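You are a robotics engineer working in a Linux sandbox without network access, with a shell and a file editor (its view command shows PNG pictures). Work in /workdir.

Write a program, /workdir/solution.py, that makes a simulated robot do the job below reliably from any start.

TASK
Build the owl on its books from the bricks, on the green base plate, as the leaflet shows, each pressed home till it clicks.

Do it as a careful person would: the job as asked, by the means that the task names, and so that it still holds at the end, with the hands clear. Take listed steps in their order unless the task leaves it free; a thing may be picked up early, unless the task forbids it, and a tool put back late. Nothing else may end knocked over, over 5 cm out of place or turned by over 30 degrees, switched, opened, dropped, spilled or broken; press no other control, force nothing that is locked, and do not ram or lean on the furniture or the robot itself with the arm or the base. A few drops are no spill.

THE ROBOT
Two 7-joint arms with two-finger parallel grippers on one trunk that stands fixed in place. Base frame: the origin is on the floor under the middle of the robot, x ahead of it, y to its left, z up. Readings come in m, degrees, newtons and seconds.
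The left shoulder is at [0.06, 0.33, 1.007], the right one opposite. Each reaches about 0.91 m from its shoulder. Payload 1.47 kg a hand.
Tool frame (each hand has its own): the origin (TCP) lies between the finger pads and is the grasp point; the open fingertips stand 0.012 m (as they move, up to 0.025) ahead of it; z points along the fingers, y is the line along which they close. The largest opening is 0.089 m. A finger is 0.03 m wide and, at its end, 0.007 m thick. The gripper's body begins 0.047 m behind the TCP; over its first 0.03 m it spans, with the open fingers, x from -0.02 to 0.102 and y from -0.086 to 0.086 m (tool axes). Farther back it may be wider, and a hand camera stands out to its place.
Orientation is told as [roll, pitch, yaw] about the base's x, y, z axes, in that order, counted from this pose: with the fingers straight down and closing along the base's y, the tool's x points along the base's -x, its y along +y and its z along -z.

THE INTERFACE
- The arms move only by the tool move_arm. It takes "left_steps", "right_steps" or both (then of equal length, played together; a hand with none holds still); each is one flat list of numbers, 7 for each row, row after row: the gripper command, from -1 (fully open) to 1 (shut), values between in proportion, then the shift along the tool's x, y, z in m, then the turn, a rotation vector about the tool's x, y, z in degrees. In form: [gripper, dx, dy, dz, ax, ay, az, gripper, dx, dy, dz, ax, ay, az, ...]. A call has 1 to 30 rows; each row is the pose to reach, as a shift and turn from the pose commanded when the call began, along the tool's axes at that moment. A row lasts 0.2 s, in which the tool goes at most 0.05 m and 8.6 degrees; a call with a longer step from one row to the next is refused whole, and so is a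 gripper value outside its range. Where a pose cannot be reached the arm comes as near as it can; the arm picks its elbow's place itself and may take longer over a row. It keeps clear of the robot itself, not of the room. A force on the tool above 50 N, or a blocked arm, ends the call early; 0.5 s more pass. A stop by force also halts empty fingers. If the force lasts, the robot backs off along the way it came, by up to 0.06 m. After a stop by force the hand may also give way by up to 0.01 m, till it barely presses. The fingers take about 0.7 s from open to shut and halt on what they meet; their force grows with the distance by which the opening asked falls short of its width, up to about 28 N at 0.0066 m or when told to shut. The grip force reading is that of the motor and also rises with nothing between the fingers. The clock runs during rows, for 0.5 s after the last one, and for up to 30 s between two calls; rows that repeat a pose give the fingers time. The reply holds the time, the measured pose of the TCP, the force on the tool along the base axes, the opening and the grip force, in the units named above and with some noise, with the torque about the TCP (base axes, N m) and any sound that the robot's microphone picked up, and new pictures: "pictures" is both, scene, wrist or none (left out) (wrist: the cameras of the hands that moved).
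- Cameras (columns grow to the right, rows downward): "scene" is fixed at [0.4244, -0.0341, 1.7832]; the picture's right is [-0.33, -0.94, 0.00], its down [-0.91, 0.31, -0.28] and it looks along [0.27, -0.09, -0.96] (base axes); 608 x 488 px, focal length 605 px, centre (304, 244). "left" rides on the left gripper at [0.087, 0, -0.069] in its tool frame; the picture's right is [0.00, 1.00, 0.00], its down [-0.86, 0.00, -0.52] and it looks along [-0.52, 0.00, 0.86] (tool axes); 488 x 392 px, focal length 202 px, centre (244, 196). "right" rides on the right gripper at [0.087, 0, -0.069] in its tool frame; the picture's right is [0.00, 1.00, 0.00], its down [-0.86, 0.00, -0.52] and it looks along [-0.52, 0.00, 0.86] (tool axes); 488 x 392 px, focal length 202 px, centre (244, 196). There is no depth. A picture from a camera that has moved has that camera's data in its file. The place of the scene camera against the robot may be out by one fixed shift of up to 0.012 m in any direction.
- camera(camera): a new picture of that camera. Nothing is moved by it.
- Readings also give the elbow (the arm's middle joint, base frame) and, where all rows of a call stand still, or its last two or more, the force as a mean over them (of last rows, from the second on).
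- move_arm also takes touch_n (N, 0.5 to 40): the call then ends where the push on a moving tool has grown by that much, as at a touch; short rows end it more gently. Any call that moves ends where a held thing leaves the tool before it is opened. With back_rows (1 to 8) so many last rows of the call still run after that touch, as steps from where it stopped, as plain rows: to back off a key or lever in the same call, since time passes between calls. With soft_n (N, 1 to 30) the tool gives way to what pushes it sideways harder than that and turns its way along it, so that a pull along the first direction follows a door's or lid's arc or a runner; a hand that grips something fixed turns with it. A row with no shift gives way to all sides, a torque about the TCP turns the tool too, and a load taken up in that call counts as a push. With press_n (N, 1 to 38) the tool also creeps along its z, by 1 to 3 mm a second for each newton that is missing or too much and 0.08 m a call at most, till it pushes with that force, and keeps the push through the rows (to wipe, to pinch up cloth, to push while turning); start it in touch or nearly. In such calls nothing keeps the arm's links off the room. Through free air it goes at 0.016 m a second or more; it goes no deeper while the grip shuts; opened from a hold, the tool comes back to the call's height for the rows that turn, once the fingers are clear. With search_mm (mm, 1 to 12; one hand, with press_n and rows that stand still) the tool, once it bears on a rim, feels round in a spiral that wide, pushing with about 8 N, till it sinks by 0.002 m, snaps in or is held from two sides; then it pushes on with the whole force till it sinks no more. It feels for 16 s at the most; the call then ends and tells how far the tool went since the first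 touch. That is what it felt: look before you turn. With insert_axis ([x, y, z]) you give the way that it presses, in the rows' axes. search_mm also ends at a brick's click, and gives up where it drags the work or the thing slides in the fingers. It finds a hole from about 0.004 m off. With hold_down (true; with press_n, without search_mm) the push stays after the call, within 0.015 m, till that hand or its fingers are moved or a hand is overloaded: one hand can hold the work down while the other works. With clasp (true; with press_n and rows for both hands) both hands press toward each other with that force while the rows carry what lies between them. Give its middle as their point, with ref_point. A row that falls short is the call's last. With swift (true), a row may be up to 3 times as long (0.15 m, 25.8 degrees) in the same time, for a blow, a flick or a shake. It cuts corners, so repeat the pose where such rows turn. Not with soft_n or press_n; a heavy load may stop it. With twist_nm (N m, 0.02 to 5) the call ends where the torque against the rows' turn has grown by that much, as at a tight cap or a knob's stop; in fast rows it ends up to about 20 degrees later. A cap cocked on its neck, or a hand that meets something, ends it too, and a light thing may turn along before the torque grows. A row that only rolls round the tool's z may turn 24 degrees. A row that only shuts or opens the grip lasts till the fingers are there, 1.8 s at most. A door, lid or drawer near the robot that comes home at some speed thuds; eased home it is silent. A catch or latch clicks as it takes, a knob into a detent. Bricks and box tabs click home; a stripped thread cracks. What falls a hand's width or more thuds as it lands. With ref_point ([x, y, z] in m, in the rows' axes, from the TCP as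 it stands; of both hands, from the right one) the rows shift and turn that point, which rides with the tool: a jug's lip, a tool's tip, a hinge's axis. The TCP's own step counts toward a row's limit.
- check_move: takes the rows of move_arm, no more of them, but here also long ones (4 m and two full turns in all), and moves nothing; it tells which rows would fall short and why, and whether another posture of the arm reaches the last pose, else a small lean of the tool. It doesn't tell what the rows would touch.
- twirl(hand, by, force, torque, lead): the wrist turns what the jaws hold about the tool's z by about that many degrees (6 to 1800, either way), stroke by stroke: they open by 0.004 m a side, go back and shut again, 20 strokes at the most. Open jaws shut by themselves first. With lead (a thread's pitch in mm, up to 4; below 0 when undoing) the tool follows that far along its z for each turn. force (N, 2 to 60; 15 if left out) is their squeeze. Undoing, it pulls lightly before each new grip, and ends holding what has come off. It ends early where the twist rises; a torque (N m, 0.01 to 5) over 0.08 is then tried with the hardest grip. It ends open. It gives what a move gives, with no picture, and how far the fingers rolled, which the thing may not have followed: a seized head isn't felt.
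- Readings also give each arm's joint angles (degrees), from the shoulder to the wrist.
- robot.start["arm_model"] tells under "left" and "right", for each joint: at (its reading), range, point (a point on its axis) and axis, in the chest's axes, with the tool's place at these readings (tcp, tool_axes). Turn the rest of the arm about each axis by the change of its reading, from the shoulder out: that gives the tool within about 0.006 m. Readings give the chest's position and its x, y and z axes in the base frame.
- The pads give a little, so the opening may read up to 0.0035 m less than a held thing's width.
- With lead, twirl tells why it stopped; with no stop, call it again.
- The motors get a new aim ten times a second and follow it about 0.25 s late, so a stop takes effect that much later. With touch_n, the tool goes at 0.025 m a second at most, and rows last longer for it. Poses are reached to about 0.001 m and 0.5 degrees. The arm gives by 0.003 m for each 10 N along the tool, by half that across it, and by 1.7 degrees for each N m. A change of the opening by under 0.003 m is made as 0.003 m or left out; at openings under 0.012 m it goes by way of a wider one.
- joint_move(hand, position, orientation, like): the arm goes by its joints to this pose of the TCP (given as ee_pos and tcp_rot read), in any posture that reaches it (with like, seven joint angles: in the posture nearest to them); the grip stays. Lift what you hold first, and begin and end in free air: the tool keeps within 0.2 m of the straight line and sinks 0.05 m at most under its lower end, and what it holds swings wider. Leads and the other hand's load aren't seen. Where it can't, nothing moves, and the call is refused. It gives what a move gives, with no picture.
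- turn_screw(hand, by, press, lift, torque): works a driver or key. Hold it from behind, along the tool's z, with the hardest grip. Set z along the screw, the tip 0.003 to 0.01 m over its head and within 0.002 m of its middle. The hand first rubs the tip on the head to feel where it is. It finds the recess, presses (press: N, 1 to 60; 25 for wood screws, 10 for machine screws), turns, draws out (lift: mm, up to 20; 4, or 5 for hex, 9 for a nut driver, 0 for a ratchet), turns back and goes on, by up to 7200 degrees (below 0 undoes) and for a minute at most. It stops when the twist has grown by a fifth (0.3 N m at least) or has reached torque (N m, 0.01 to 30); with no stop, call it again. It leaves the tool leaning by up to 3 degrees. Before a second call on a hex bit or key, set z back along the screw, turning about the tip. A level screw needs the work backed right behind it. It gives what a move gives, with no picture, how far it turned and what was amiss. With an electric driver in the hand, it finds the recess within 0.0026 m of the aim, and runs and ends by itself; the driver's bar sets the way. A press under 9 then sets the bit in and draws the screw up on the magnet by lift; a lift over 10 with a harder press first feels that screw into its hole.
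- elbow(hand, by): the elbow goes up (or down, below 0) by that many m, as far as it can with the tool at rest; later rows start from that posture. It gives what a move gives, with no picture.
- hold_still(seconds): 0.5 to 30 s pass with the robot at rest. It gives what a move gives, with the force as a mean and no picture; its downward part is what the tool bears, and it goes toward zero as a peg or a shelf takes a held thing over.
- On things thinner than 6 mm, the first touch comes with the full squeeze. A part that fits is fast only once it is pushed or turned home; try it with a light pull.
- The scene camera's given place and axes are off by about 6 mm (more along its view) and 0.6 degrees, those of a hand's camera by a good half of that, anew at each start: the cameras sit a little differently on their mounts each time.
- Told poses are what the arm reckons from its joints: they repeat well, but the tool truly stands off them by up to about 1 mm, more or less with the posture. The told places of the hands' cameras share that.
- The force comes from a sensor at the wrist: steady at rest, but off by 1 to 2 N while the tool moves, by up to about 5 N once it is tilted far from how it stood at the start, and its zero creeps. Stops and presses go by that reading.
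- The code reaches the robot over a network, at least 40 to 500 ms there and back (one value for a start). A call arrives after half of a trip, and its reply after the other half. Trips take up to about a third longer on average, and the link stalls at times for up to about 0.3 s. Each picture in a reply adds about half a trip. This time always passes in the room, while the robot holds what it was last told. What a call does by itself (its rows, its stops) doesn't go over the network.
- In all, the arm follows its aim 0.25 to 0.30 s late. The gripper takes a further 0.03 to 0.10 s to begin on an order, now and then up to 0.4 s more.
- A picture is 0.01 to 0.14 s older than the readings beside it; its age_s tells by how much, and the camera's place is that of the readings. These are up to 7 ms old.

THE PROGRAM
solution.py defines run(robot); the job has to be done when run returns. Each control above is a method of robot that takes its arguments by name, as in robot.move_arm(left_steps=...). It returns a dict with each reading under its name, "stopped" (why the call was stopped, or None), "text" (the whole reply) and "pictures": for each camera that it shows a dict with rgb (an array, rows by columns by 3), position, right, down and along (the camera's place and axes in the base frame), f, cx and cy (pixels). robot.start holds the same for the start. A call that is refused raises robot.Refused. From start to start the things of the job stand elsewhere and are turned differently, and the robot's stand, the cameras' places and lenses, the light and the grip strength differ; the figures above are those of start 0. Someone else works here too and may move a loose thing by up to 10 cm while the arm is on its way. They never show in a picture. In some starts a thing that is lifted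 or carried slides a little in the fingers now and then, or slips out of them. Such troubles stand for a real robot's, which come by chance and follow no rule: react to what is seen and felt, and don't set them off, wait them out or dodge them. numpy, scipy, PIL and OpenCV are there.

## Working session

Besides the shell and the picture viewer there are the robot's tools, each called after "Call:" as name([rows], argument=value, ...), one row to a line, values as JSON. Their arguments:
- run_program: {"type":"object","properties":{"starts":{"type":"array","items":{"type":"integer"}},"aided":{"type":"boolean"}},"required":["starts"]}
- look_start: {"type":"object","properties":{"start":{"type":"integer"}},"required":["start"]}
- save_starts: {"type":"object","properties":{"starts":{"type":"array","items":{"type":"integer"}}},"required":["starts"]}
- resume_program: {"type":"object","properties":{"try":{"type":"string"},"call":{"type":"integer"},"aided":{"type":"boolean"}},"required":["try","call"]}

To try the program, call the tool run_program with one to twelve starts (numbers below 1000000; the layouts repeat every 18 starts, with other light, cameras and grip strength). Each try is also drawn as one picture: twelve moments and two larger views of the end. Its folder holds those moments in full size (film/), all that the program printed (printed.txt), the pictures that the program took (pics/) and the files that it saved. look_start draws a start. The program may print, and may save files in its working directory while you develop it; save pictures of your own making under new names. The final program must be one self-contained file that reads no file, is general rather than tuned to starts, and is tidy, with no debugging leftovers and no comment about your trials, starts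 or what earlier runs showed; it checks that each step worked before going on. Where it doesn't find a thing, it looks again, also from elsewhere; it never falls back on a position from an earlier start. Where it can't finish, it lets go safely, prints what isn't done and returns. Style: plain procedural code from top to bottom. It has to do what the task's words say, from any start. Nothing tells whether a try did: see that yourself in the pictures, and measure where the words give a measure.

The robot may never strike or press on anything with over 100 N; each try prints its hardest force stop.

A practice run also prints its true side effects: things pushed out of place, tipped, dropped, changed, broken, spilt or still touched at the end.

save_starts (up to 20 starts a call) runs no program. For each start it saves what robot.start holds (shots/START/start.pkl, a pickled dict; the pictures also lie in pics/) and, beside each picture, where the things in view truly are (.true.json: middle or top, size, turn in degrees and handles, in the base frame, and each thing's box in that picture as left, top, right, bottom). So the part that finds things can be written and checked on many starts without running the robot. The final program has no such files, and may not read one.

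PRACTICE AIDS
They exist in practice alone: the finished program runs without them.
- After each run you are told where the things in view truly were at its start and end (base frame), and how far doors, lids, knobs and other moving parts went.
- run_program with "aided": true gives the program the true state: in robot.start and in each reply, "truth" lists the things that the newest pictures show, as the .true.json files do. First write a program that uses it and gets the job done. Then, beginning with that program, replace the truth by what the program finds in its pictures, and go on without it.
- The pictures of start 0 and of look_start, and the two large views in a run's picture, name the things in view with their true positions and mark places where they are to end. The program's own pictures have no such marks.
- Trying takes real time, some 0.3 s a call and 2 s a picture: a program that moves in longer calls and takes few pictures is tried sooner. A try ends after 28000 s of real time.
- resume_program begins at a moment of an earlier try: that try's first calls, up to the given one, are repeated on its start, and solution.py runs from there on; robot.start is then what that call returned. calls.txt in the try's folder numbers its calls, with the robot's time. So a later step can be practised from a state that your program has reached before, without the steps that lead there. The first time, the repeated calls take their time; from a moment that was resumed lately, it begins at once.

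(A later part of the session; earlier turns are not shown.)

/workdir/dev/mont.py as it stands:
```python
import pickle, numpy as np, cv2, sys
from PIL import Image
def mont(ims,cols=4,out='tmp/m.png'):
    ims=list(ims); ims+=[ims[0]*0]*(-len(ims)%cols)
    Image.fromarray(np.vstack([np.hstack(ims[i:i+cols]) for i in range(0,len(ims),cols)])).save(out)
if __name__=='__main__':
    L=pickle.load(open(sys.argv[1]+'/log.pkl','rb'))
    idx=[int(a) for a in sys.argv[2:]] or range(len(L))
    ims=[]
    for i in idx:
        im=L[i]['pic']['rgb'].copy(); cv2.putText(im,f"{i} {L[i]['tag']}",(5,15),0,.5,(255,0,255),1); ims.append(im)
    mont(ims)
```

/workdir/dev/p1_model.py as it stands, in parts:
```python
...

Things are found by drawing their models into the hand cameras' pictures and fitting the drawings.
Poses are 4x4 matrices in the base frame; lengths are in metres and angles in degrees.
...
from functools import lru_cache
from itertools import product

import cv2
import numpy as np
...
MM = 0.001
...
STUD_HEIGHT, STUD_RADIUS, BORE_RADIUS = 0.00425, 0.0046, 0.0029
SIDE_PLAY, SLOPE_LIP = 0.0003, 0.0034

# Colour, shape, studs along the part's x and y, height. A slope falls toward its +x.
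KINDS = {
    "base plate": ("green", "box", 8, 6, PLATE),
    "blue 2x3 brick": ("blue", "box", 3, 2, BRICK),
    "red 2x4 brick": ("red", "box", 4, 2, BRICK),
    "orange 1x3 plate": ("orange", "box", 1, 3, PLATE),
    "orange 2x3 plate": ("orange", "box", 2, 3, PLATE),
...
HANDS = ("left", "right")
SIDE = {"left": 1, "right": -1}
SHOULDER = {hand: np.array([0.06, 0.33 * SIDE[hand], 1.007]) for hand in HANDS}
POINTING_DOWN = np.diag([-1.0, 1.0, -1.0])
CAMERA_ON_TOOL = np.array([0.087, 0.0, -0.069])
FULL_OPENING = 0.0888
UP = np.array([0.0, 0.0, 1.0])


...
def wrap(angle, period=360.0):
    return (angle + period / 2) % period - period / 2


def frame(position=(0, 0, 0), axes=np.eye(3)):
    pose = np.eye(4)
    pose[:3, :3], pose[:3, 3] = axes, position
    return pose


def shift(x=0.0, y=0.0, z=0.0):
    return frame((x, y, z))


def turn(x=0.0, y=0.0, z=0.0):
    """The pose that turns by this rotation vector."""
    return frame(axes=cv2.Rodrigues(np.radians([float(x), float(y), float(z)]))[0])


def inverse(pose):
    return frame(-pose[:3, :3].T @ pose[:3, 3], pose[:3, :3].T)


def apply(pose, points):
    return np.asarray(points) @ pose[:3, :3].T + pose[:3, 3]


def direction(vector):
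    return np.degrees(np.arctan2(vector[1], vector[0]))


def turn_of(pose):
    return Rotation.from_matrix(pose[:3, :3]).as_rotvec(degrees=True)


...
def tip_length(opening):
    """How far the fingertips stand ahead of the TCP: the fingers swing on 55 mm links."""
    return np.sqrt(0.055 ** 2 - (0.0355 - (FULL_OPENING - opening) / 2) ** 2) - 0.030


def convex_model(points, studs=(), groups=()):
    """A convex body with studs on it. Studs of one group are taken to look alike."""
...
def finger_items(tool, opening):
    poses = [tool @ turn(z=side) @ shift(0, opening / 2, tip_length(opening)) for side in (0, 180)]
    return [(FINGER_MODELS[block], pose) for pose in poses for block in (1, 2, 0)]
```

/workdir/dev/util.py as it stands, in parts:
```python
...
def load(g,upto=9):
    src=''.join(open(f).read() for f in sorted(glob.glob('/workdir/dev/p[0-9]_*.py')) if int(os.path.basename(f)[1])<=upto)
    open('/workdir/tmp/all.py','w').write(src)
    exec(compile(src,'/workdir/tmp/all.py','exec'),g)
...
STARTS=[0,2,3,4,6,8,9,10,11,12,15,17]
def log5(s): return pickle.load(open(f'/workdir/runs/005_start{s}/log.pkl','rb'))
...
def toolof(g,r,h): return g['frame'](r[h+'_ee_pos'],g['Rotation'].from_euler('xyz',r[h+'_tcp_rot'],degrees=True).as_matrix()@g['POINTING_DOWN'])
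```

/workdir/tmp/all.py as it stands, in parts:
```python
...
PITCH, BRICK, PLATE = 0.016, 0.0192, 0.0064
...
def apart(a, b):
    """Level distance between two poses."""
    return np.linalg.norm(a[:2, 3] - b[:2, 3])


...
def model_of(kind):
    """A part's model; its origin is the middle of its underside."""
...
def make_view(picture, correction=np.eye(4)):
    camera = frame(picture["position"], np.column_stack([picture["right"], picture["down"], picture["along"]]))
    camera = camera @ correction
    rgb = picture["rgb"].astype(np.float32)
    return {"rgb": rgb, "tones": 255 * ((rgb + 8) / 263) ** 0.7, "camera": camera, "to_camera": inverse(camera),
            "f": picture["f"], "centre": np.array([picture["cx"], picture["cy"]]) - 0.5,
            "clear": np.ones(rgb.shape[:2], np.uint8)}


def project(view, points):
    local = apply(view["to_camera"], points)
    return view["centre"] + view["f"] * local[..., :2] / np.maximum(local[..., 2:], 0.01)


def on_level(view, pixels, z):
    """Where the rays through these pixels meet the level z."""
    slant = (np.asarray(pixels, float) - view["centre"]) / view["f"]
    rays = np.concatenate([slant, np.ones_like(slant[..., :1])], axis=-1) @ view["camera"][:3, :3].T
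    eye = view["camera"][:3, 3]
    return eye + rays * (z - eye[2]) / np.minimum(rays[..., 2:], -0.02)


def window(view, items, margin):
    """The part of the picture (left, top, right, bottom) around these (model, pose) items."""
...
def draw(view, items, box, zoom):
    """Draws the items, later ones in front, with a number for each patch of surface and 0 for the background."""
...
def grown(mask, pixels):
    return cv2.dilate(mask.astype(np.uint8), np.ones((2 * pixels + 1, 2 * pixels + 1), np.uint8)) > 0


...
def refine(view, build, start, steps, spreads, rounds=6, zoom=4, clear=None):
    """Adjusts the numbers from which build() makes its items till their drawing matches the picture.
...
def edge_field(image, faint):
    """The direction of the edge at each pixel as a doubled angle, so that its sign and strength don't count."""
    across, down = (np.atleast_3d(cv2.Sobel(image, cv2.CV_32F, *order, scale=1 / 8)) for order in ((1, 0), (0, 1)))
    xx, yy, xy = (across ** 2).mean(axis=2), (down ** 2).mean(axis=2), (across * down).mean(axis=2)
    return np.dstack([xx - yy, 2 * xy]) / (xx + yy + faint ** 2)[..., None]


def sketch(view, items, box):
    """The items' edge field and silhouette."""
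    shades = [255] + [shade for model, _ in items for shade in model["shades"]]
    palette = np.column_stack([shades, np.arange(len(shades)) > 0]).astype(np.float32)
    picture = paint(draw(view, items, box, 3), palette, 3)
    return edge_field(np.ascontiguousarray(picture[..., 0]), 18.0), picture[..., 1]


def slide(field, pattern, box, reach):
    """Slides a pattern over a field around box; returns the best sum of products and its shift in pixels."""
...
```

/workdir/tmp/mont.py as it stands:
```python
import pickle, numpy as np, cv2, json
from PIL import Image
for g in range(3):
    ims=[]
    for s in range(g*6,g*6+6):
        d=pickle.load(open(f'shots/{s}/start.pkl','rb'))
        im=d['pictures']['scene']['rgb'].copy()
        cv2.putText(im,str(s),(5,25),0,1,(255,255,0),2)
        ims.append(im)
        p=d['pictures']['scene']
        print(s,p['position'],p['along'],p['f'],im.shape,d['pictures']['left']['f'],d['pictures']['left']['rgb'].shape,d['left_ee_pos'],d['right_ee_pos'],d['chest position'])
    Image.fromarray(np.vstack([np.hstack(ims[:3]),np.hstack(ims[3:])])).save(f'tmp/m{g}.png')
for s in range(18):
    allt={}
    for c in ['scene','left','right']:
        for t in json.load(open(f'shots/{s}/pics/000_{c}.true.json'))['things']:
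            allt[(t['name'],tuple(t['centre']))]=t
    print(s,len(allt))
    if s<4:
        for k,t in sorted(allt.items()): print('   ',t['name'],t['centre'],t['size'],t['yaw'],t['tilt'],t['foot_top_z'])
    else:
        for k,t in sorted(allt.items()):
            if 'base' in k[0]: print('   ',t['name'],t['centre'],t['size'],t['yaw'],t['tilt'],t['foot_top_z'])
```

View /workdir/tmp/m.png

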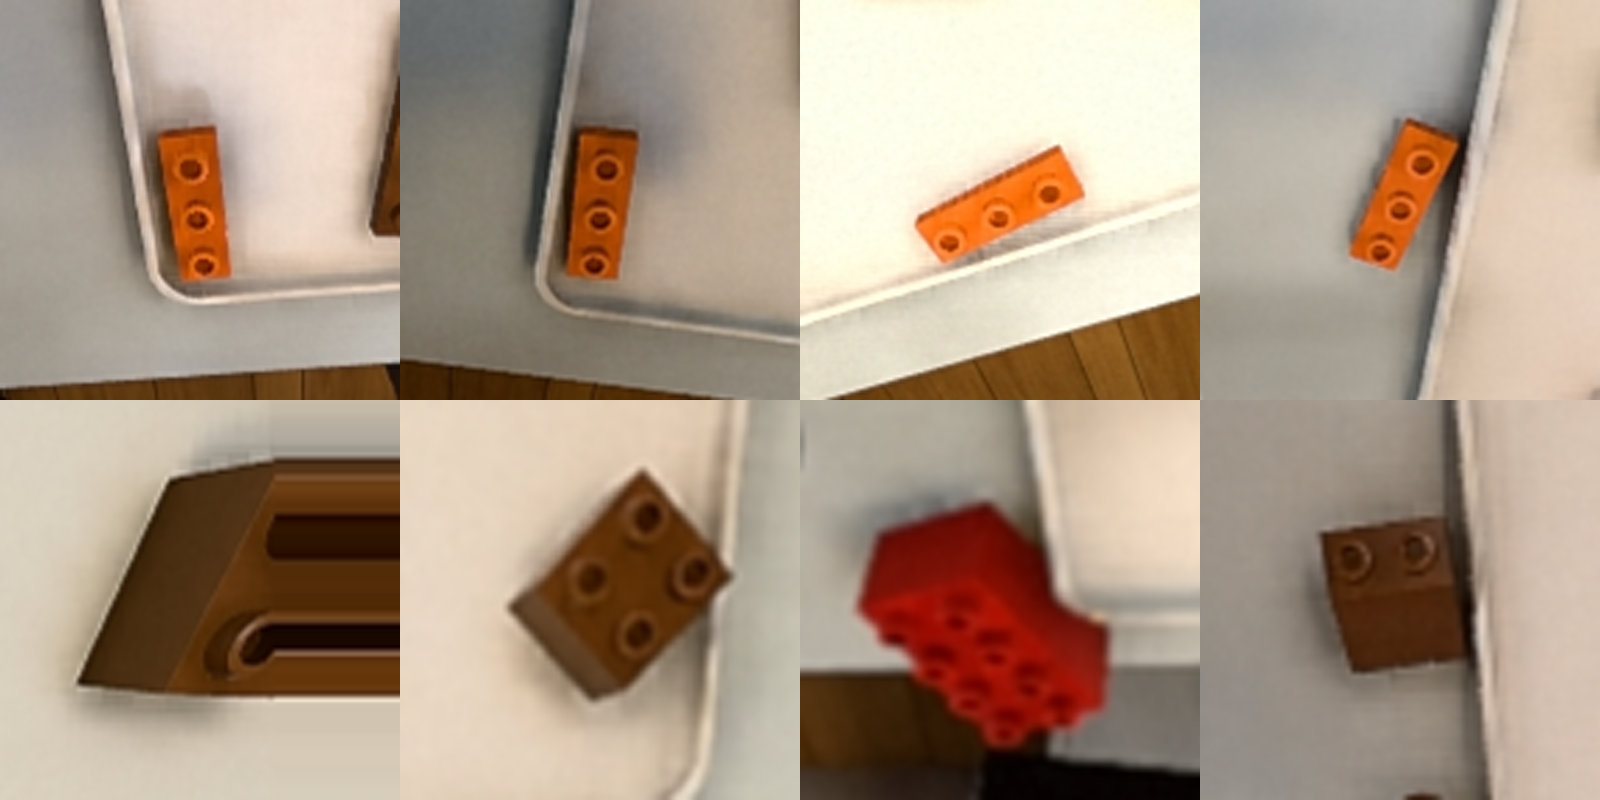

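```bash
cd /workdir && cat > dev/p3_arm.py <<'E'


# ---------------------------------------------------------------- moving the arms

def tool_axes(heading, lean=0.0):
    """heading points to the camera's side of the hand; lean tips the fingers toward that side."""
    return (turn(z=heading + 180) @ turn(y=lean))[:3, :3] @ POINTING_DOWN


def heading_of(tool):
    return direction([-tool[1, 1], tool[0, 1]])


def lean_of(tool):
    return np.degrees(np.arcsin(np.clip(tool[2, 0], -1, 1)))


def shoulder_to_wrist(hand, tool):
    return tool[:3, 3] - WRIST_TO_TCP * tool[:3, 2] - SHOULDER[hand]


def twist(hand, tool):
    """About how far the last joint stands from the middle of its range."""
    return wrap(heading_of(tool) - direction(shoulder_to_wrist(hand, tool)))


def stretch(hand, tool):
    """The distance that upper arm and forearm have to span."""
    span = shoulder_to_wrist(hand, tool) @ tool[:3, :3]
    return np.hypot(span[2], np.hypot(span[0], span[1]) - WRIST_OFFSET)


def reaches(hand, tool, spare=0.0):
    return 0.2 < stretch(hand, tool) < LONGEST_STRETCH - spare and abs(twist(hand, tool)) < 145 - 500 * spare


def tool_pose(job, hand):
    axes = Rotation.from_euler("xyz", job.readings[hand + "_tcp_rot"], degrees=True).as_matrix()
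    return frame(job.readings[hand + "_ee_pos"], axes @ POINTING_DOWN)


def play(job, hand, poses, **options):
    """Leads the tool through these poses, a row for each; returns why it stopped early, or None."""
    steps = [inverse(tool_pose(job, hand)) @ pose for pose in poses]
    rows = [[1 - 2 * job.opening[hand] / FULL_OPENING, *step[:3, 3], *turn_of(step)] for step in steps]
    job.readings = job.robot.move_arm(**{hand + "_steps": np.ravel(rows).tolist()}, **options)
    job.clicks += "click" in str(job.readings.get("heard"))
    return job.readings["stopped"]


def line(start, end, step):
    """Poses on the straight way from start to end."""
    swing = turn_of(inverse(start) @ end)
    way = end[:3, 3] - start[:3, 3]
    count = int(max(np.linalg.norm(way) / step, np.linalg.norm(swing) / 7)) + 1
    return [shift(*way * share) @ start @ turn(*swing * share) for share in np.arange(1, count + 1) / count]


def follow(job, hand, poses, **options):
    for first in range(0, len(poses), 26):
        rows = poses[first:first + 26]
        stopped = play(job, hand, (line(tool_pose(job, hand), rows[0], 0.04) + rows[1:] + rows[-1:] * 2)[:30], **options)
        if stopped:
            return stopped
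    return None


def glide(job, hand, target, step=0.015, **options):
    return follow(job, hand, line(tool_pose(job, hand), target, step), **options)


def settle(job, hand, target):
    """Takes out the small error that is left after a move."""
    for _ in range(3):
        error = inverse(tool_pose(job, hand)) @ target
        if np.linalg.norm(error[:3, 3]) < 0.3 * MM and np.linalg.norm(turn_of(error)) < 0.3:
            return
        glide(job, hand, target)


def set_opening(job, hand, opening):
    """Moves the fingers and returns the opening that they come to."""
    job.opening[hand] = min(opening, FULL_OPENING)
    play(job, hand, [tool_pose(job, hand)] * 3)
    return job.readings[hand + "_width"]


def feel_down(job, hand, depth, force=2.5):
    """Goes straight down by depth at most; tells whether the hand met something."""
    return bool(glide(job, hand, shift(z=-depth) @ tool_pose(job, hand), 0.0025, touch_n=force))


def rise(job, hand, height):
    return glide(job, hand, shift(z=height) @ tool_pose(job, hand), 0.012)


def hand_blocks(opening):
    """Boxes (low corner, high corner, room to leave) in the tool's axes that hold fingers, links, body and camera."""
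    inner, tip = opening / 2, tip_length(opening)
    return [((-0.016, inner, tip - 0.037), (0.016, inner + 0.0075, tip), 0.0),
            ((-0.016, -inner - 0.0075, tip - 0.037), (0.016, -inner, tip), 0.0),
            ((-0.02, -inner - 0.032, -0.047), (0.02, inner + 0.032, tip - 0.035), 0.003),
            ((-0.025, -0.086, -0.11), (0.025, 0.086, -0.047), 0.005),
            ((0.0, -0.055, -0.125), (0.115, 0.055, -0.047), 0.005),
            ((-0.048, -0.06, -0.22), (0.06, 0.06, -0.07), 0.005)]


def hand_points(opening):
    """Points all over the hand, in the tool's axes."""
    return np.array([point for low, high, _ in hand_blocks(opening) for point in product(*np.linspace(low, high, 4).T)])


def skyline(job, points):
    """The height that is safe over each of these points: above loose parts, the owl, and the leaflet at the back."""
    floor = job.tray[2, 3]
    behind = apply(inverse(job.tray), points)[:, 0] - TRAY_HALF[0] - 0.03
    heights = floor + np.clip(2 * behind, 0.036, 0.3)
    if job.built:
        near = np.linalg.norm(points[:, :2] - job.base[:2, 3], axis=1) < 0.085
        top = max(seat[2, 3] + KINDS[kind][4] for kind, seat in job.built)
        heights[near] = np.maximum(heights[near], floor + top + 0.018)
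    return heights


def travel(job, hand, target, load=()):
    """Goes up, across as low as is safe, and down to target. load holds points of a carried part, in tool axes."""
    start = tool_pose(job, hand)
    bulk = np.vstack([hand_points(job.opening[hand] or job.readings[hand + "_width"]), np.reshape(load, (-1, 3))])
    last_joint = job.readings[hand + "_joint angles"][6] * SIDE[hand]
    ends = np.array([[*pose[:3, 3], direction(shoulder_to_wrist(hand, pose)) + turned, lean_of(pose)] for pose, turned in
                     ((start, last_joint + wrap(twist(hand, start) - last_joint)), (target, twist(hand, target)))])
    change = ends[1] - ends[0]
    count = int(max(np.linalg.norm(change[:3]) / 0.03, np.linalg.norm(change[3:]) / 6.5)) + 2
    way = [frame(row[:3], tool_axes(*row[3:])) for row in np.linspace(*ends, count)]
    safe = np.array([pose[2, 3] + np.max(skyline(job, apply(pose, bulk)) - apply(pose, bulk)[:, 2]) for pose in way])
    if not len(load):
        safe = np.maximum(safe, [pose[2, 3] for pose in way])
    safe = np.max([safe, np.r_[safe[1:], 0], np.r_[0, safe[:-1]]], axis=0)
    safe = np.minimum(np.maximum.accumulate(safe), np.maximum.accumulate(safe[::-1])[::-1])
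    poses = [start]
    for pose in [shift(z=height - pose[2, 3]) @ pose for pose, height in zip(way, safe)] + [target]:
        leg = line(poses[-1], pose, 0.04)
        poses += leg + leg[-1:] * int(pose[2, 3] > poses[-1][2, 3] + 0.02)
    return follow(job, hand, poses[1:])
E
python - <<'E'
s=open('/workdir/dev/p1_model.py').read()
s=s.replace("""FULL_OPENING = 0.0888
""","""FULL_OPENING = 0.0888
WRIST_TO_TCP, WRIST_OFFSET, LONGEST_STRETCH = 0.247, 0.076, 0.64
""").replace("""SIDE_PLAY, SLOPE_LIP = 0.0003, 0.0034
""","""SIDE_PLAY, SLOPE_LIP = 0.0003, 0.0034
TRAY_HALF = np.array([0.154, 0.440])
TRAY_FLOOR, RIM_HEIGHT = 0.005, 0.006
""").replace("from itertools import product\n","from itertools import product\nfrom types import SimpleNamespace\n")
open('/workdir/dev/p1_model.py','w').write(s)
E
cat > dev/p4_see.py <<'E'


# ---------------------------------------------------------------- looking

def camera_correction(picture, tool):
    """How far a hand's camera sits off its told place, judged by where it sees the wide-open fingers."""
    view = make_view(picture)
    view["clear"][300:] = 0

    def build(offset):
        return finger_items(view["camera"] @ shift(*-np.array(offset)) @ view["to_camera"] @ tool, FULL_OPENING)

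    field = edge_field(view["tones"], 15) * view["clear"][..., None]
    guesses = []
    for depth in np.arange(-10, 11) * MM:
        items = build([0, 0, depth])
        box = window(view, items, 3)
        score, pixels = slide(field, edge_field(sketch(view, items, box)[1], 0.1), box, 22)
        guesses.append((score, *-pixels * (0.11 - depth) / view["f"], depth))
    return refine(view, build, max(guesses)[1:], [0.3 * MM] * 3, [4 * MM] * 3, rounds=12)


def hand_view(picture, correction, tool, opening):
    """A hand camera's view, in which the hand itself is marked as not clear."""
    view = make_view(picture, correction)
    inner, tip = opening / 2, tip_length(opening)
    finger = list(product((-0.016, 0.016), (inner, inner + 0.008), (tip - 0.04, tip - 0.002)))
    links = [(x, y, z) for x in (-0.02, 0.02) for y, z in
             ((inner, tip - 0.034), (inner + 0.022, tip - 0.032), (inner + 0.06, -0.055), (inner - 0.008, -0.055))]
    items = [(convex_model(points), tool @ turn(z=side)) for points in (finger, links) for side in (0, 180)]
    view["clear"][grown(draw(view, items, (0, 0, *view["clear"].shape[::-1]), 1) > 0, 1)] = 0
    view["clear"][int(project(view, apply(tool, [-0.035, 0, -0.016]))[1]):] = 0
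    view["tool"] = tool
    return view


def look(job, hand):
    picture = job.robot.camera(camera=hand)["pictures"][hand]
    return hand_view(picture, job.correction[hand], tool_pose(job, hand), job.readings[hand + "_width"])
E
cat > tmp/c.py <<'E'
import sys; sys.path.insert(0,'dev')
from util import *
load(globals()); g=globals()
def d6(x): return shift(*x[:3]*MM)@turn(*x[3:6])
cal=pickle.load(open('tmp/cal.pkl','rb')); ims=[]; D={h:[] for h in HANDS}; F={}
for s in STARTS:
  L=log5(s)
  for h in HANDS:
    xs=[]
    for l in [l for l in L if l['hand']==h][1:5]:
        x,ex=camera_correction(l['pic'],toolof(g,l['read'],h)); xs.append([*x*1e3,ex])
    xs=np.array(xs); m=np.median(xs,0); T=np.array([0,.03,.125]); F[s,h]=shift(*m[:3]*MM)
    d=(T+m[:3]*MM-apply(d6(cal[s,h]),T))*1e3; D[h].append(np.r_[d,np.abs(xs-m).max(0)[:3]])
    if s in (2,10):
        v=hand_view(l['pic'],F[s,h],toolof(g,l['read'],h),.0888); im=(255*(v['rgb']/255)**.6); im[v['clear']==0,0]=255; ims.append(im.astype('u1'))
for h in HANDS: print(h,np.mean(D[h],0),np.std(D[h],0),np.abs(D[h]).max(0))
pickle.dump(F,open('tmp/fcal.pkl','wb'))
L=pickle.load(open('runs/004_start1/log.pkl','rb'))
for i in (9,10,11,12):
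    l=L[i]; v=hand_view(l['pic'],d6(np.array([-3.16,-.43,2.15,-.28,-.09,-.22])),toolof(g,l['read'],'right'),l['read']['right_width']); im=(255*(v['rgb']/255)**.6); im[v['clear']==0,0]=255; ims.append(im.astype('u1'))
mont(ims,4)
E
python tmp/c.py
```

```text
left [-0.13  0.18  0.23  0.29  0.23  0.43] [0.27 0.31 0.56 0.14 0.16 0.24] [0.77 0.66 1.31 0.54 0.61 0.9 ]
right [0.01 0.25 0.25 0.42 0.45 0.73] [0.25 0.35 0.37 0.5  0.23 0.99] [0.43 0.72 0.98 2.05 1.06 3.94]
```

View /workdir/tmp/m.png

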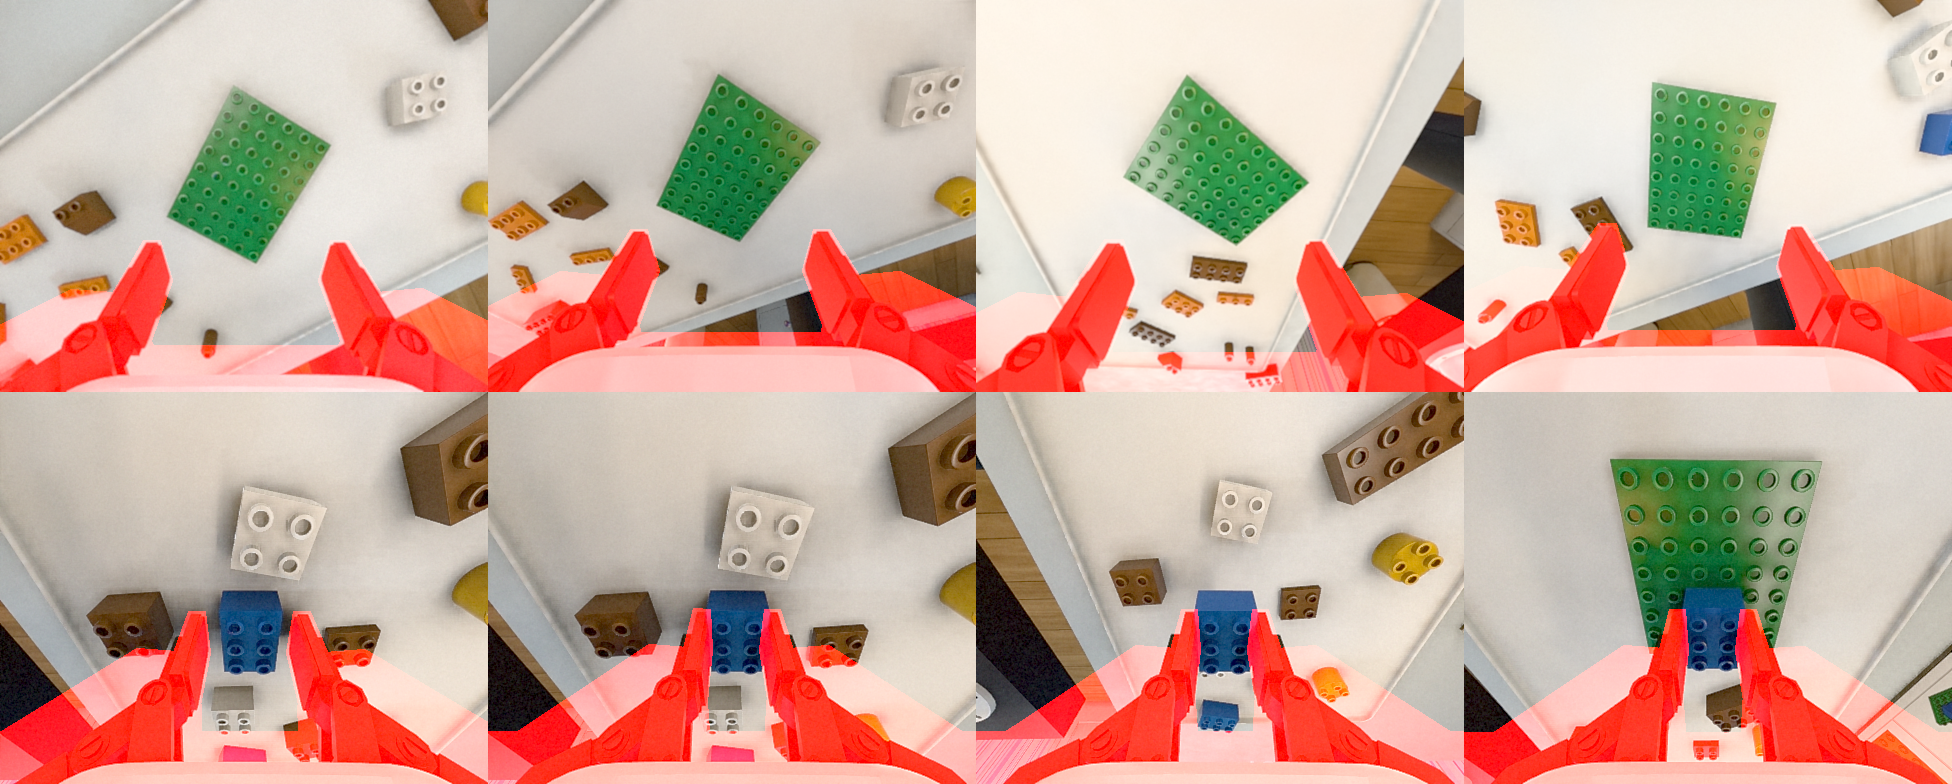

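```bash
cd /workdir && python - <<'E'
s=open('dev/p4_see.py').read()
s=s.replace("""    finger = list(product((-0.016, 0.016), (inner, inner + 0.008), (tip - 0.04, tip - 0.002)))
""","""    finger = [(x, y, z) for x in (-0.016, 0.016) for y, z in
              ((inner, tip - 0.002), (inner + 0.008, tip - 0.002), (inner + 0.018, tip - 0.04), (inner, tip - 0.04))]
""")
s+='''

def fit(view, items, pivot, spreads, reach=0, clear=None, **options):
    """Fits items that move as one; returns the motion that takes them to their place, and how well they match.

    spreads tell how far they may shift along (mm) and turn about (degrees) the pivot's axes.
    With reach, they are first slid over their level by up to so many pixels.
    """
    clear = view["clear"] if clear is None else clear
    slid = np.eye(4)
    if reach:
        box = window(view, items, 3)
        _, pixels = slide(edge_field(view["tones"], 4) * clear[..., None], sketch(view, items, box)[0], box, reach)
        slid = shift(*on_level(view, project(view, pivot[:3, 3]) + pixels, pivot[2, 3]) - pivot[:3, 3])
    free = np.flatnonzero(spreads)

    def motion(values):
        numbers = np.zeros(6)
        numbers[free] = values
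        return slid @ pivot @ shift(*numbers[:3] * MM) @ turn(*numbers[3:]) @ inverse(pivot)

    step = 0.5 * np.linalg.norm(pivot[:3, 3] - view["camera"][:3, 3]) / view["f"]
    radius = max(np.linalg.norm(apply(pose, model["points"]) - pivot[:3, 3], axis=1).max() for model, pose in items)
    steps = np.repeat([step / MM, np.degrees(1.3 * step / radius)], 3)
    values, match = refine(view, lambda values: [(model, motion(values) @ pose) for model, pose in items],
                           np.zeros(len(free)), steps[free], np.array(spreads)[free], clear=clear, **options)
    return motion(values), match


def without(view, items):
    """The clear part of a view, less what these items cover."""
    return view["clear"] * (draw(view, items, (0, 0, *view["clear"].shape[::-1]), 1) == 0)
'''
open('dev/p4_see.py','w').write(s)
s=open('dev/p3_arm.py').read()
s=s.replace("""            ((-0.02, -inner - 0.032""","""            ((-0.016, inner, tip - 0.037), (0.016, inner + 0.013, tip - 0.019), 0.0),
            ((-0.016, -inner - 0.013, tip - 0.037), (0.016, -inner, tip - 0.019), 0.0),
            ((-0.02, -inner - 0.032""")
open('dev/p3_arm.py','w').write(s)
E
cat > dev/exp1.py <<'E'

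import pickle
def run(robot):
    T=robot.start['truth']; tp=lambda t: shift(*t['centre'][:2],t['foot_top_z'][0])@turn(z=t['yaw'])
    B=tp(T[0]); s=min(TRAYS,key=lambda k:np.linalg.norm(np.array(TRAYS[k][1])-B[:2,3]))
    job=SimpleNamespace(robot=robot,readings=robot.start,opening={h:FULL_OPENING for h in HANDS},correction={h:np.eye(4) for h in HANDS},tray=np.array(TRAYS[s][0]),base=B,built=[],clicks=0)
    f=open('out.txt','w'); LOG=[]
    def say(*a): print(*[np.round(x,2) if isinstance(x,(np.ndarray,float)) else x for x in a],file=f,flush=True)
    def snap(h,tag):
        v=look(job,h); LOG.append(dict(tag=tag,pic=dict(rgb=v['rgb'].astype('u1')),view={k:x for k,x in v.items() if k not in('rgb','tones')})); return v
    def six(P): return np.r_[P[:3,3]*1e3,turn_of(P)]
    def down(h,P,yaws,z):
        return min((frame(P[:3,3]+[0,0,z],tool_axes(direction(P[:,0])+y)) for y in yaws),key=lambda t:abs(twist(h,t)))
    h='left' if s in(3,8) else 'right'
    try:
        for k in HANDS: travel(job,k,frame([.3,.6*SIDE[k],1.08],tool_axes(50*SIDE[k])))
        P=apply(job.tray,[.03,.25*SIDE[h],.12]); travel(job,h,frame(P,tool_axes(0,10)))
        pic=robot.camera(camera=h)['pictures'][h]; x,e=camera_correction(pic,tool_pose(job,h)); job.correction[h]=shift(*x); say('cal',x*1e3,e)
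        if h=='left':
            set_opening(job,h,0.0); tip=tip_length(0)
            travel(job,h,down(h,job.tray@shift(.1,.41),(0,180),tip+.02))
            for y in [.41,.422,.424,.426,.428,.430,.432,.44,.446,.448,.450,.452,.454,.456]:
                t=down(h,job.tray@shift(.1,y),(0,180),tip+.016); glide(job,h,t); settle(job,h,t); feel_down(job,h,.03)
                say('rim',apply(inverse(job.tray),apply(tool_pose(job,h),[0,0,tip]))*1e3,job.readings[h+'_ft_force']); rise(job,h,t[2,3]-tool_pose(job,h)[2,3])
            rise(job,h,.03); set_opening(job,h,FULL_OPENING)
            t=max((t for t in T if 'one-by' in t['name']),key=lambda t:t['centre'][1]); kind='orange 1x3 plate'
            P=tp(t)@turn(z=90 if t['size'][0]>t['size'][1] else 0); P[2,3]=job.tray[2,3]
            travel(job,h,down(h,P,(90,270),.07)); v=snap(h,'hover'); M,e=fit(v,[(model_of(kind),P)],P,[3,3,0,0,0,10],6); P=M@P; say('fit',six(inverse(job.tray)@P),e)
            set_opening(job,h,.02); g=down(h,P,(90,270),tip_length(.009)+PLATE+.001)
            glide(job,h,shift(z=.008)@g); settle(job,h,shift(z=.008)@g); say('met',feel_down(job,h,.012),six(inverse(g)@tool_pose(job,h))); rise(job,h,.001)
            say('w',set_opening(job,h,0)*1e3); snap(h,'pinch'); rise(job,h,.04); snap(h,'up'); say('w',job.readings[h+'_width']*1e3)
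            return
        n=0
        for name,kind,u,vv in(('blue','blue 2x3 brick',-1.5,0),('blue','blue 2x3 brick',1.5,0),('brown two-by-four brick','brown 2x4 brick',0,0)):
            t=[t for t in T if name in t['name'] and t['size'][2]>.015][n%2]; n+=1
            P=tp(t)@turn(z=0 if t['size'][0]>t['size'][1] else 90); m=model_of(kind)
            travel(job,h,down(h,P,(0,180),.07)); v=snap(h,'hover'); M,e=fit(v,[(m,P)],P,[3,3,0,0,0,10],8); say('fit',six(inverse(P)@M@P),e); P=M@P
            set_opening(job,h,.044); g=down(h,P,(0,180),tip_length(.0314)+.006)
            glide(job,h,shift(z=.02)@g); settle(job,h,shift(z=.02)@g); feel_down(job,h,.02); say('w',set_opening(job,h,0)*1e3)
            G=inverse(tool_pose(job,h))@P; seat=shift(u*PITCH,0,PLATE+(n==3)*BRICK)
            flip=min((0,180),key=lambda a:abs(twist(h,job.base@seat@turn(z=a)@inverse(G)))); seat=seat@turn(z=flip)
            for off in (3,2.4,1.8,1.3,.9,.5,0):
                t=shift(z=.028)@job.base@seat@inverse(G)@shift(-.035)
                if off==3: travel(job,h,t,apply(G,m['points']))
                else: glide(job,h,t)
                v=snap(h,'over'); H=v['tool']@G
                M,e=fit(v,[(m,H)],v['tool']@shift(z=.015),[3,.4,3,0,3,0],rounds=10); G2=inverse(v['tool'])@M@H; say(' held',six(inverse(G)@G2),e); G=G2
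                items=[(model_of('base plate'),job.base)]+[(model_of(k),job.base@q) for k,q in job.built]; items[1:]=sorted(items[1:],key=lambda i:-apart(i[1],v['camera']))
                M,e=fit(v,items,job.base@seat,[3,3,.7,0,0,3],6,without(v,[(m,M@H)])); say(' base',six(inverse(job.base@seat)@M@job.base@seat),e); job.base=M@job.base
                d=np.array([(0,1),(.707*np.sign(seat[0,0]),.707),(1,0)][n-1])*off*MM
                t=job.base@seat@shift(*d)@inverse(G); glide(job,h,shift(z=.028)@t); glide(job,h,shift(z=.007)@t); settle(job,h,shift(z=.007)@t)
                c=job.clicks; feel_down(job,h,.012,2); say('off',off,'touch',six(inverse(t)@tool_pose(job,h)),job.clicks-c)
                for F in (5,10,16,24):
                    play(job,h,[tool_pose(job,h)]*6,press_n=F); say('   F',F,six(inverse(t)@tool_pose(job,h)),job.readings[h+'_ft_force'],job.clicks-c,job.readings['stopped'])
                    if job.clicks>c: break
                if job.clicks>c: break
                rise(job,h,.03)
            snap(h,'pressed'); set_opening(job,h,.044); rise(job,h,.04); set_opening(job,h,FULL_OPENING); job.built.append((kind,seat))
    finally: pickle.dump(LOG,open('log.pkl','wb'))
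E
cat > dev/build_exp.py <<'E'
import sys; sys.path.insert(0,'dev')
from util import *
TT=pickle.load(open('tmp/tray.pkl','rb'))
T={s:(TT[s].round(5).tolist(),log5(s)[0]['truth'][0]['centre'][:2]) for s in STARTS}
open('solution.py','w').write(''.join(open(f).read() for f in sorted(glob.glob('dev/p[0-9]_*.py')))+f'\nTRAYS={T}\n'+open(sys.argv[1]).read())
E
python dev/build_exp.py dev/exp1.py && python -c "import solution" && python -c "
import sys; sys.path.insert(0,'dev')
from util import *
for t in log5(3)[0]['truth']: print(t['name'],t['size'])"
```

```text
green base plate [0.128, 0.096, 0.011]
blue two-by-three brick [0.048, 0.032, 0.023]
blue two-by-three brick [0.048, 0.032, 0.023]
red two-by-four brick [0.064, 0.032, 0.023]
orange one-by-three building plate [0.048, 0.016, 0.011]
brown two-by-two building plate [0.032, 0.032, 0.011]
orange one-by-three building plate [0.048, 0.016, 0.011]
brown two-by-four brick [0.064, 0.032, 0.023]
brown two-by-two brick [0.032, 0.032, 0.023]
white two-by-two brick [0.032, 0.032, 0.023]
brown two-by-two brick [0.032, 0.032, 0.023]
brown two-by-two sloped brick [0.032, 0.032, 0.023]
white two-by-two brick [0.032, 0.032, 0.023]
brown two-by-two sloped brick [0.032, 0.032, 0.023]
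orange two-by-three building plate [0.048, 0.032, 0.011]
brown two-by-four building plate [0.064, 0.032, 0.011]
```

Call:
run_program(starts=[3,12,17], aided=true)

```text
start 3: the program ran to its end; ended at 182 s after 101 calls; force stops 0; side effects: none; picture: runs/006_start3/film.png
truly, at the start (base frame, m): green base plate middle [0.571, 0.02, 0.75], turned -13.0 degrees; blue two-by-three brick middle [0.615, -0.161, 0.756], turned 72.0 degrees; blue two-by-three brick middle [0.745, -0.297, 0.756], turned 42.0 degrees; red two-by-four brick middle [0.577, 0.317, 0.756], turned 28.0 degrees; orange one-by-three building plate middle [0.424, 0.178, 0.75], turned 37.0 degrees; brown two-by-two building plate middle [0.668, -0.235, 0.75], turned 107.0 degrees; orange one-by-three building plate middle [0.375, 0.375, 0.75], turned -165.0 degrees; brown two-by-four brick middle [0.682, -0.131, 0.756], turned -170.0 degrees; brown two-by-two brick middle [0.559, -0.261, 0.756], turned -2.0 degrees; white two-by-two brick middle [0.668, -0.349, 0.756], turned 44.0 degrees; brown two-by-two brick middle [0.622, -0.398, 0.756], turned 21.0 degrees; brown two-by-two sloped brick middle [0.467, 0.268, 0.756], turned 65.0 degrees; white two-by-two brick middle [0.723, -0.228, 0.756], turned -108.0 degrees; brown two-by-two sloped brick middle [0.514, 0.446, 0.751], turned -164.0 degrees; orange two-by-three building plate middle [0.609, 0.167, 0.75], turned 155.0 degrees; brown two-by-four building plate middle [0.499, 0.157, 0.75], turned 89.0 degrees
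truly, at the end (base frame, m): green base plate middle [0.571, 0.02, 0.75], turned -13.0 degrees; blue two-by-three brick middle [0.615, -0.161, 0.756], turned 72.0 degrees; blue two-by-three brick middle [0.745, -0.297, 0.756], turned 42.0 degrees; red two-by-four brick middle [0.577, 0.317, 0.756], turned 28.0 degrees; orange one-by-three building plate middle [0.424, 0.178, 0.75], turned 37.0 degrees; brown two-by-two building plate middle [0.668, -0.235, 0.75], turned 107.0 degrees; orange one-by-three building plate middle [0.377, 0.376, 0.75], turned -165.0 degrees; brown two-by-four brick middle [0.682, -0.131, 0.756], turned -170.0 degrees; brown two-by-two brick middle [0.559, -0.261, 0.756], turned -2.0 degrees; white two-by-two brick middle [0.668, -0.349, 0.756], turned 44.0 degrees; brown two-by-two brick middle [0.622, -0.398, 0.756], turned 21.0 degrees; brown two-by-two sloped brick middle [0.467, 0.268, 0.756], turned 65.0 degrees; white two-by-two brick middle [0.723, -0.228, 0.756], turned -108.0 degrees; brown two-by-two sloped brick middle [0.514, 0.446, 0.751], turned -164.0 degrees; orange two-by-three building plate middle [0.609, 0.167, 0.75], turned 155.0 degrees; brown two-by-four building plate middle [0.499, 0.157, 0.75], turned 89.0 degrees

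start 12: the program ran to its end; ended at 258 s after 157 calls; force stops 0; side effects: none; picture: runs/006_start12/film.png
truly, at the start (base frame, m): green base plate middle [0.532, -0.024, 0.748], turned 158.0 degrees; blue two-by-three brick middle [0.507, -0.27, 0.754], turned 79.0 degrees; blue two-by-three brick middle [0.568, -0.437, 0.754], turned 140.0 degrees; red two-by-four brick middle [0.576, 0.227, 0.754], turned -86.0 degrees; orange one-by-three building plate middle [0.493, 0.098, 0.748], turned 39.0 degrees; brown two-by-two building plate middle [0.569, -0.301, 0.748], turned 85.0 degrees; orange one-by-three building plate middle [0.706, 0.327, 0.748], turned 30.0 degrees; brown two-by-four brick middle [0.608, -0.188, 0.754], turned 149.0 degrees; brown two-by-two brick middle [0.462, -0.212, 0.754], turned -156.0 degrees; white two-by-two brick middle [0.431, -0.403, 0.754], turned 147.0 degrees; brown two-by-two brick middle [0.582, -0.378, 0.754], turned 115.0 degrees; brown two-by-two sloped brick middle [0.523, 0.344, 0.754], turned -144.0 degrees; white two-by-two brick middle [0.631, -0.311, 0.754], turned -80.0 degrees; brown two-by-two sloped brick middle [0.571, 0.112, 0.754], turned 94.0 degrees; orange two-by-three building plate middle [0.64, 0.142, 0.748], turned 84.0 degrees; brown two-by-four building plate middle [0.696, 0.18, 0.748], turned 78.0 degrees
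truly, at the end (base frame, m): green base plate middle [0.538, -0.022, 0.748], turned 158.0 degrees; blue two-by-three brick middle [0.56, -0.032, 0.761], turned -22.0 degrees; blue two-by-three brick middle [0.516, -0.013, 0.761], turned 158.0 degrees; red two-by-four brick middle [0.577, 0.228, 0.754], turned -86.0 degrees; orange one-by-three building plate middle [0.494, 0.098, 0.748], turned 39.0 degrees; brown two-by-two building plate middle [0.569, -0.3, 0.748], turned 85.0 degrees; orange one-by-three building plate middle [0.706, 0.327, 0.748], turned 30.0 degrees; brown two-by-four brick middle [0.537, -0.021, 0.784], turned 158.0 degrees; brown two-by-two brick middle [0.463, -0.212, 0.754], turned -156.0 degrees; white two-by-two brick middle [0.431, -0.402, 0.754], turned 147.0 degrees; brown two-by-two brick middle [0.583, -0.377, 0.754], turned 115.0 degrees; brown two-by-two sloped brick middle [0.524, 0.345, 0.754], turned -144.0 degrees; white two-by-two brick middle [0.631, -0.311, 0.754], turned -80.0 degrees; brown two-by-two sloped brick middle [0.571, 0.112, 0.754], turned 94.0 degrees; orange two-by-three building plate middle [0.641, 0.143, 0.748], turned 84.0 degrees; brown two-by-four building plate middle [0.697, 0.181, 0.748], turned 78.0 degrees

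start 17: the program ran to its end; ended at 221 s after 116 calls; force stops 0; side effects: none; picture: runs/006_start17/film.png
truly, at the start (base frame, m): green base plate middle [0.491, 0.095, 0.743], turned -72.0 degrees; blue two-by-three brick middle [0.545, -0.161, 0.75], turned 91.0 degrees; blue two-by-three brick middle [0.674, -0.269, 0.75], turned 85.0 degrees; red two-by-four brick middle [0.429, 0.385, 0.75], turned -75.0 degrees; orange one-by-three building plate middle [0.462, 0.247, 0.743], turned -127.0 degrees; brown two-by-two building plate middle [0.484, -0.157, 0.743], turned 141.0 degrees; orange one-by-three building plate middle [0.522, 0.237, 0.743], turned -78.0 degrees; brown two-by-four brick middle [0.604, -0.1, 0.75], turned -85.0 degrees; brown two-by-two brick middle [0.68, -0.169, 0.75], turned -65.0 degrees; white two-by-two brick middle [0.52, -0.282, 0.75], turned 110.0 degrees; brown two-by-two brick middle [0.506, -0.358, 0.75], turned -24.0 degrees; brown two-by-two sloped brick middle [0.553, 0.466, 0.75], turned -127.0 degrees; white two-by-two brick middle [0.54, -0.084, 0.75], turned -88.0 degrees; brown two-by-two sloped brick middle [0.625, 0.199, 0.75], turned -23.0 degrees; orange two-by-three building plate middle [0.65, 0.293, 0.743], turned 77.0 degrees; brown two-by-four building plate middle [0.495, 0.359, 0.743], turned 92.0 degrees
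truly, at the end (base frame, m): green base plate middle [0.492, 0.093, 0.743], turned -72.0 degrees; blue two-by-three brick middle [0.484, 0.116, 0.756], turned 108.0 degrees; blue two-by-three brick middle [0.499, 0.07, 0.756], turned 108.0 degrees; red two-by-four brick middle [0.429, 0.385, 0.75], turned -75.0 degrees; orange one-by-three building plate middle [0.462, 0.247, 0.743], turned -127.0 degrees; brown two-by-two building plate middle [0.484, -0.156, 0.743], turned 141.0 degrees; orange one-by-three building plate middle [0.523, 0.237, 0.743], turned -78.0 degrees; brown two-by-four brick middle [0.492, 0.093, 0.775], turned -72.0 degrees; brown two-by-two brick middle [0.68, -0.169, 0.75], turned -65.0 degrees; white two-by-two brick middle [0.52, -0.282, 0.75], turned 110.0 degrees; brown two-by-two brick middle [0.506, -0.358, 0.75], turned -24.0 degrees; brown two-by-two sloped brick middle [0.554, 0.466, 0.75], turned -127.0 degrees; white two-by-two brick middle [0.54, -0.084, 0.75], turned -88.0 degrees; brown two-by-two sloped brick middle [0.625, 0.199, 0.75], turned -23.0 degrees; orange two-by-three building plate middle [0.65, 0.293, 0.743], turned 77.0 degrees; brown two-by-four building plate middle [0.495, 0.359, 0.743], turned 92.0 degrees
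```

```bash
cd /workdir && cut -c1-130 runs/006_start3/out.txt; grep -v "F 5 \|F 16 " runs/006_start17/out.txt | tr -s ' ' | cut -c1-110; echo; grep -v "F 5 \|F 16 \|F 10 " runs/006_start12/out.txt | tr -s ' ' | cut -c1-110
```

```text
cal [-0.89  1.65 -3.62] 0.5412439
rim [100.02 410.28   0.43] [0.6, 0.2, 0.4]
rim [9.9790e+01 4.2198e+02 3.2000e-01] [0.3, -0.1, 0.0]
rim [1.0035e+02 4.2441e+02 4.2000e-01] [0.6, 0.3, -0.1]
rim [1.0031e+02 4.2555e+02 2.2000e-01] [0.3, 0.0, 0.2]
rim [1.0026e+02 4.2710e+02 3.2000e-01] [0.6, 0.1, -0.1]
rim [ 99.73 429.28   2.52] [0.6, -0.4, -0.5]
rim [100.05 431.98   7.42] [0.7, 0.3, 0.0]
rim [100.13 439.45   7.42] [0.6, 0.3, 0.3]
rim [100.18 445.9    5.92] [0.3, 0.3, 0.1]
rim [ 99.94 448.42  -0.58] [0.4, 0.0, 0.0]
rim [ 99.27 449.46  -0.58] [0.7, 0.0, 0.2]
rim [100.18 452.53  -0.58] [0.5, -0.1, 0.3]
rim [ 99.97 453.44  -4.78] [0.7, 0.2, 0.3]
rim [ 99.93 455.92  -4.78] [0.8, 0.1, 0.3]
fit [-123.51  421.97    0.      0.      0.    -87.84] 0.5193126
met True [ 0.25  0.13 -0.18  0.   -0.1   0.06]
w 0.0
w 0.0
cal [-2.68 2.07 -4.97] 0.41793305
fit [0.53 0.51 0. 0. 0. 0.73] 0.5620407
w 31.7
 held [-0.16 -0.7 -0.03 0. -0.24 -0. ] 0.3941239
 base [-0.04 0.01 0.06 0. 0. -0.23] 0.43117255
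off 3 touch [ 0.15 0.79 -4.11 -0.1 0.14 -0.16] 0
 F 10 [ 0.36 1.8 -3.82 -0.3 0.34 -0.16] [-0.3, -1.0, 8.5] 0 None
 F 24 [ 0.1 3.41 0.98 -0.2 0.44 0.04] [-5.8, -6.1, 24.0] 1 None
fit [ 0.08 -0.26 0. 0. 0. 0.28] 0.58731246
w 31.7
 held [ 0.05 -0.47 -0.28 0. -0.23 0. ] 0.41553605
 base [-0.28 0.22 0.03 0. 0. 0.25] 0.37037688
off 3 touch [ 0.61 0.11 -3.64 0.1 0.13 -0.06] 0
 F 10 [ 0.64 1.28 -3.83 -0.1 0.23 0.14] [-2.4, -1.5, 9.9] 0 None
 F 24 [ 1.63 2.44 0.47 -0.4 0.03 0.34] [-5.6, -4.4, 23.3] 1 None
fit [-0.19 0.43 0. 0. 0. 0.3 ] 0.5799463
w 31.7
 held [ 0.34 -0.35 -0.06 0. -0.27 0. ] 0.39625806
 base [0.38 0.36 0.03 0. 0. 0.19] 0.4263245
off 3 touch [ 0.87 -0.03 -3.93 0. -0.38 -0.18] 0
 F 10 [ 0.97 1.9 -4.03 -0.1 -0.18 -0.08] [-0.1, 0.1, 10.2] 0 None
 F 24 [ 1.32 3.07 -3.64 -0.3 -0.08 -0.18] [-5.4, -4.4, 23.8] 0 None
 held [ 0. 0.17 -0.08 -0. 0.09 -0. ] 0.3759312
 base [ 0.11 -0.02 -0.03 0. 0. -0.02] 0.43494308
off 2.4 touch [-0.59 0.39 -3.79 -0. -0.29 0.3 ] 0
 F 10 [ 0.34 2.37 -3.7 -0.4 -0.09 0.3 ] [-0.1, -1.7, 10.1] 0 None
 F 24 [ 0.44 3.67 -3.5 -0.4 0.01 0.3 ] [-5.4, -5.3, 24.5] 0 None
 held [-0.06 0.09 0.61 0. -0.09 0. ] 0.36033893
 base [-0.16 0.25 0.14 0. 0. 0.01] 0.44317365
off 1.8 touch [ 0.03 -0.1 -3.85 -0.2 -0.28 0.31] 0
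 F 10 [ 0.85 0.91 -3.85 -0.3 -0.08 0.41] [-1.7, -1.4, 9.2] 0 None
 F 24 [ 1.68 2.23 -3.75 -0.3 -0.08 0.41] [-6.1, -4.5, 23.0] 0 None
 held [ 0.34 0.12 0.25 -0. 0.12 -0. ] 0.36349016
 base [ 0.37 -0.32 -0.32 0. 0. -0.08] 0.43010843
off 1.3 touch [-0.25 -0.1 -4.62 0.1 0.24 0.23] 0
 F 10 [ 0.31 0.41 -3.42 -0.2 0.04 0.23] [-2.6, -2.0, 9.6] 0 None
 F 24 [ 0.42 0.68 0.08 -0.1 0.04 0.23] [-8.3, -6.9, 22.5] 1 None

cal [-0.37 -2.02 -2.56] 0.38308358
fit [-0.47 -0.4 0. 0. 0. 0.32] 0.4936785
w 31.7
 held [-0.29 -0.25 0.06 0. -0.49 -0. ] 0.3310483
 base [ 0.79 -0.56 -0.43 0. 0. -0.51] 0.47819215
off 3 touch [-0. -0.27 -4.8 0. 0.09 0.26] 0
 F 24 [ 1.84 -2.65 -3.62 0.4 0.39 0.36] [-6.7, -3.5, 23.6] 0 None
 held [-1.06 0.08 0.41 -0. 0.14 0. ] 0.28062576
 base [-0.12 -0.04 0.15 0. 0. 0.04] 0.4799829
off 2.4 touch [ 0.01 -0.48 -3.75 -0.2 -0.25 -0.19] 0
 F 24 [ 2.06 -2.08 -3.27 0.1 0.05 -0.09] [-7.6, -4.1, 23.4] 0 None
 held [-0.01 -0.16 0.66 0. -0.02 -0. ] 0.29728287
 base [ 0.15 -0.04 -0.05 0. 0. -0. ] 0.479366
off 1.8 touch [ 0.73 -0.35 -4.27 -0.2 -0.33 -0.2 ] 0
 F 24 [ 1.6 -2.44 -3.78 0.1 0.17 0. ] [-6.7, -3.1, 23.4] 0 None
 held [ 0.22 0.12 0.5 0. -0.3 -0. ] 0.2860117
 base [-0.07 0.11 0.06 0. 0. -0. ] 0.4850623
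off 1.3 touch [ 0.3 -0.62 -4.23 0.1 -0.33 -0.1 ] 0
 F 24 [ 2.19 -3.13 -4.25 0.1 0.37 0.3 ] [-5.4, -3.7, 24.2] 0 None
 held [ 0.14 -0.25 0.09 -0. 0.11 0. ] 0.28588158
 base [ 0.16 0.14 -0.15 0. 0. 0. ] 0.47097152
off 0.9 touch [-0.24 -0.73 -4.36 0.1 0.17 0.1 ] 0
 F 24 [ 0.61 -1.83 -3.96 0.3 0.07 0.2 ] [-8.3, -4.7, 23.5] 0 None
 held [ 0.04 0.09 -0.19 0. -0.28 -0. ] 0.2863565
 base [-0.3 -0.2 -0.1 0. 0. -0.03] 0.4724099
off 0.5 touch [ 0.4 -0.62 -2.99 -0.1 0.35 0.18] 0
 F 24 [ 0.35 -0.58 -0.59 -0.1 0.65 0.18] [-10.2, -5.7, 23.1] 0 None
 held [-0.24 0.13 0.84 -0. 0.42 0. ] 0.2560941
 base [ 3.87 3.35 -0.14 0. 0. 0.05] -0.2603526
off 0 touch [ 0.27 -0.09 -2.05 0.3 -0.17 0.22] 0
 F 24 [ 0.57 -0.43 -1.46 0. 0.13 0.42] [-10.5, -5.5, 23.9] 0 None
fit [-0.11 0.6 0. 0. 0. -0.31] 0.4743048
w 31.7
 held [-0.07 0.48 -0.71 0. -0.14 0. ] 0.28171986
 base [-1.34 0.25 0.28 0. 0. -0.13] 0.3647889
off 3 touch [-0.33 -0.32 -3.88 -0. 0.06 0.02] 0
 F 24 [ 1.58 -2.49 1.33 0.5 0.26 0.02] [-6.2, -4.4, 23.6] 1 None
fit [-1.02 0.29 0. 0. 0. -0.2 ] 0.4743955
w 31.7
 held [ 0.6 -0.24 -0.38 -0. 0.08 0. ] 0.25473988
 base [ 0.61 -0.1 0.07 0. 0. 0.01] 0.41013896
off 3 touch [ 0.6 -0.53 -4.44 -0. 0.38 0.22] 0
```

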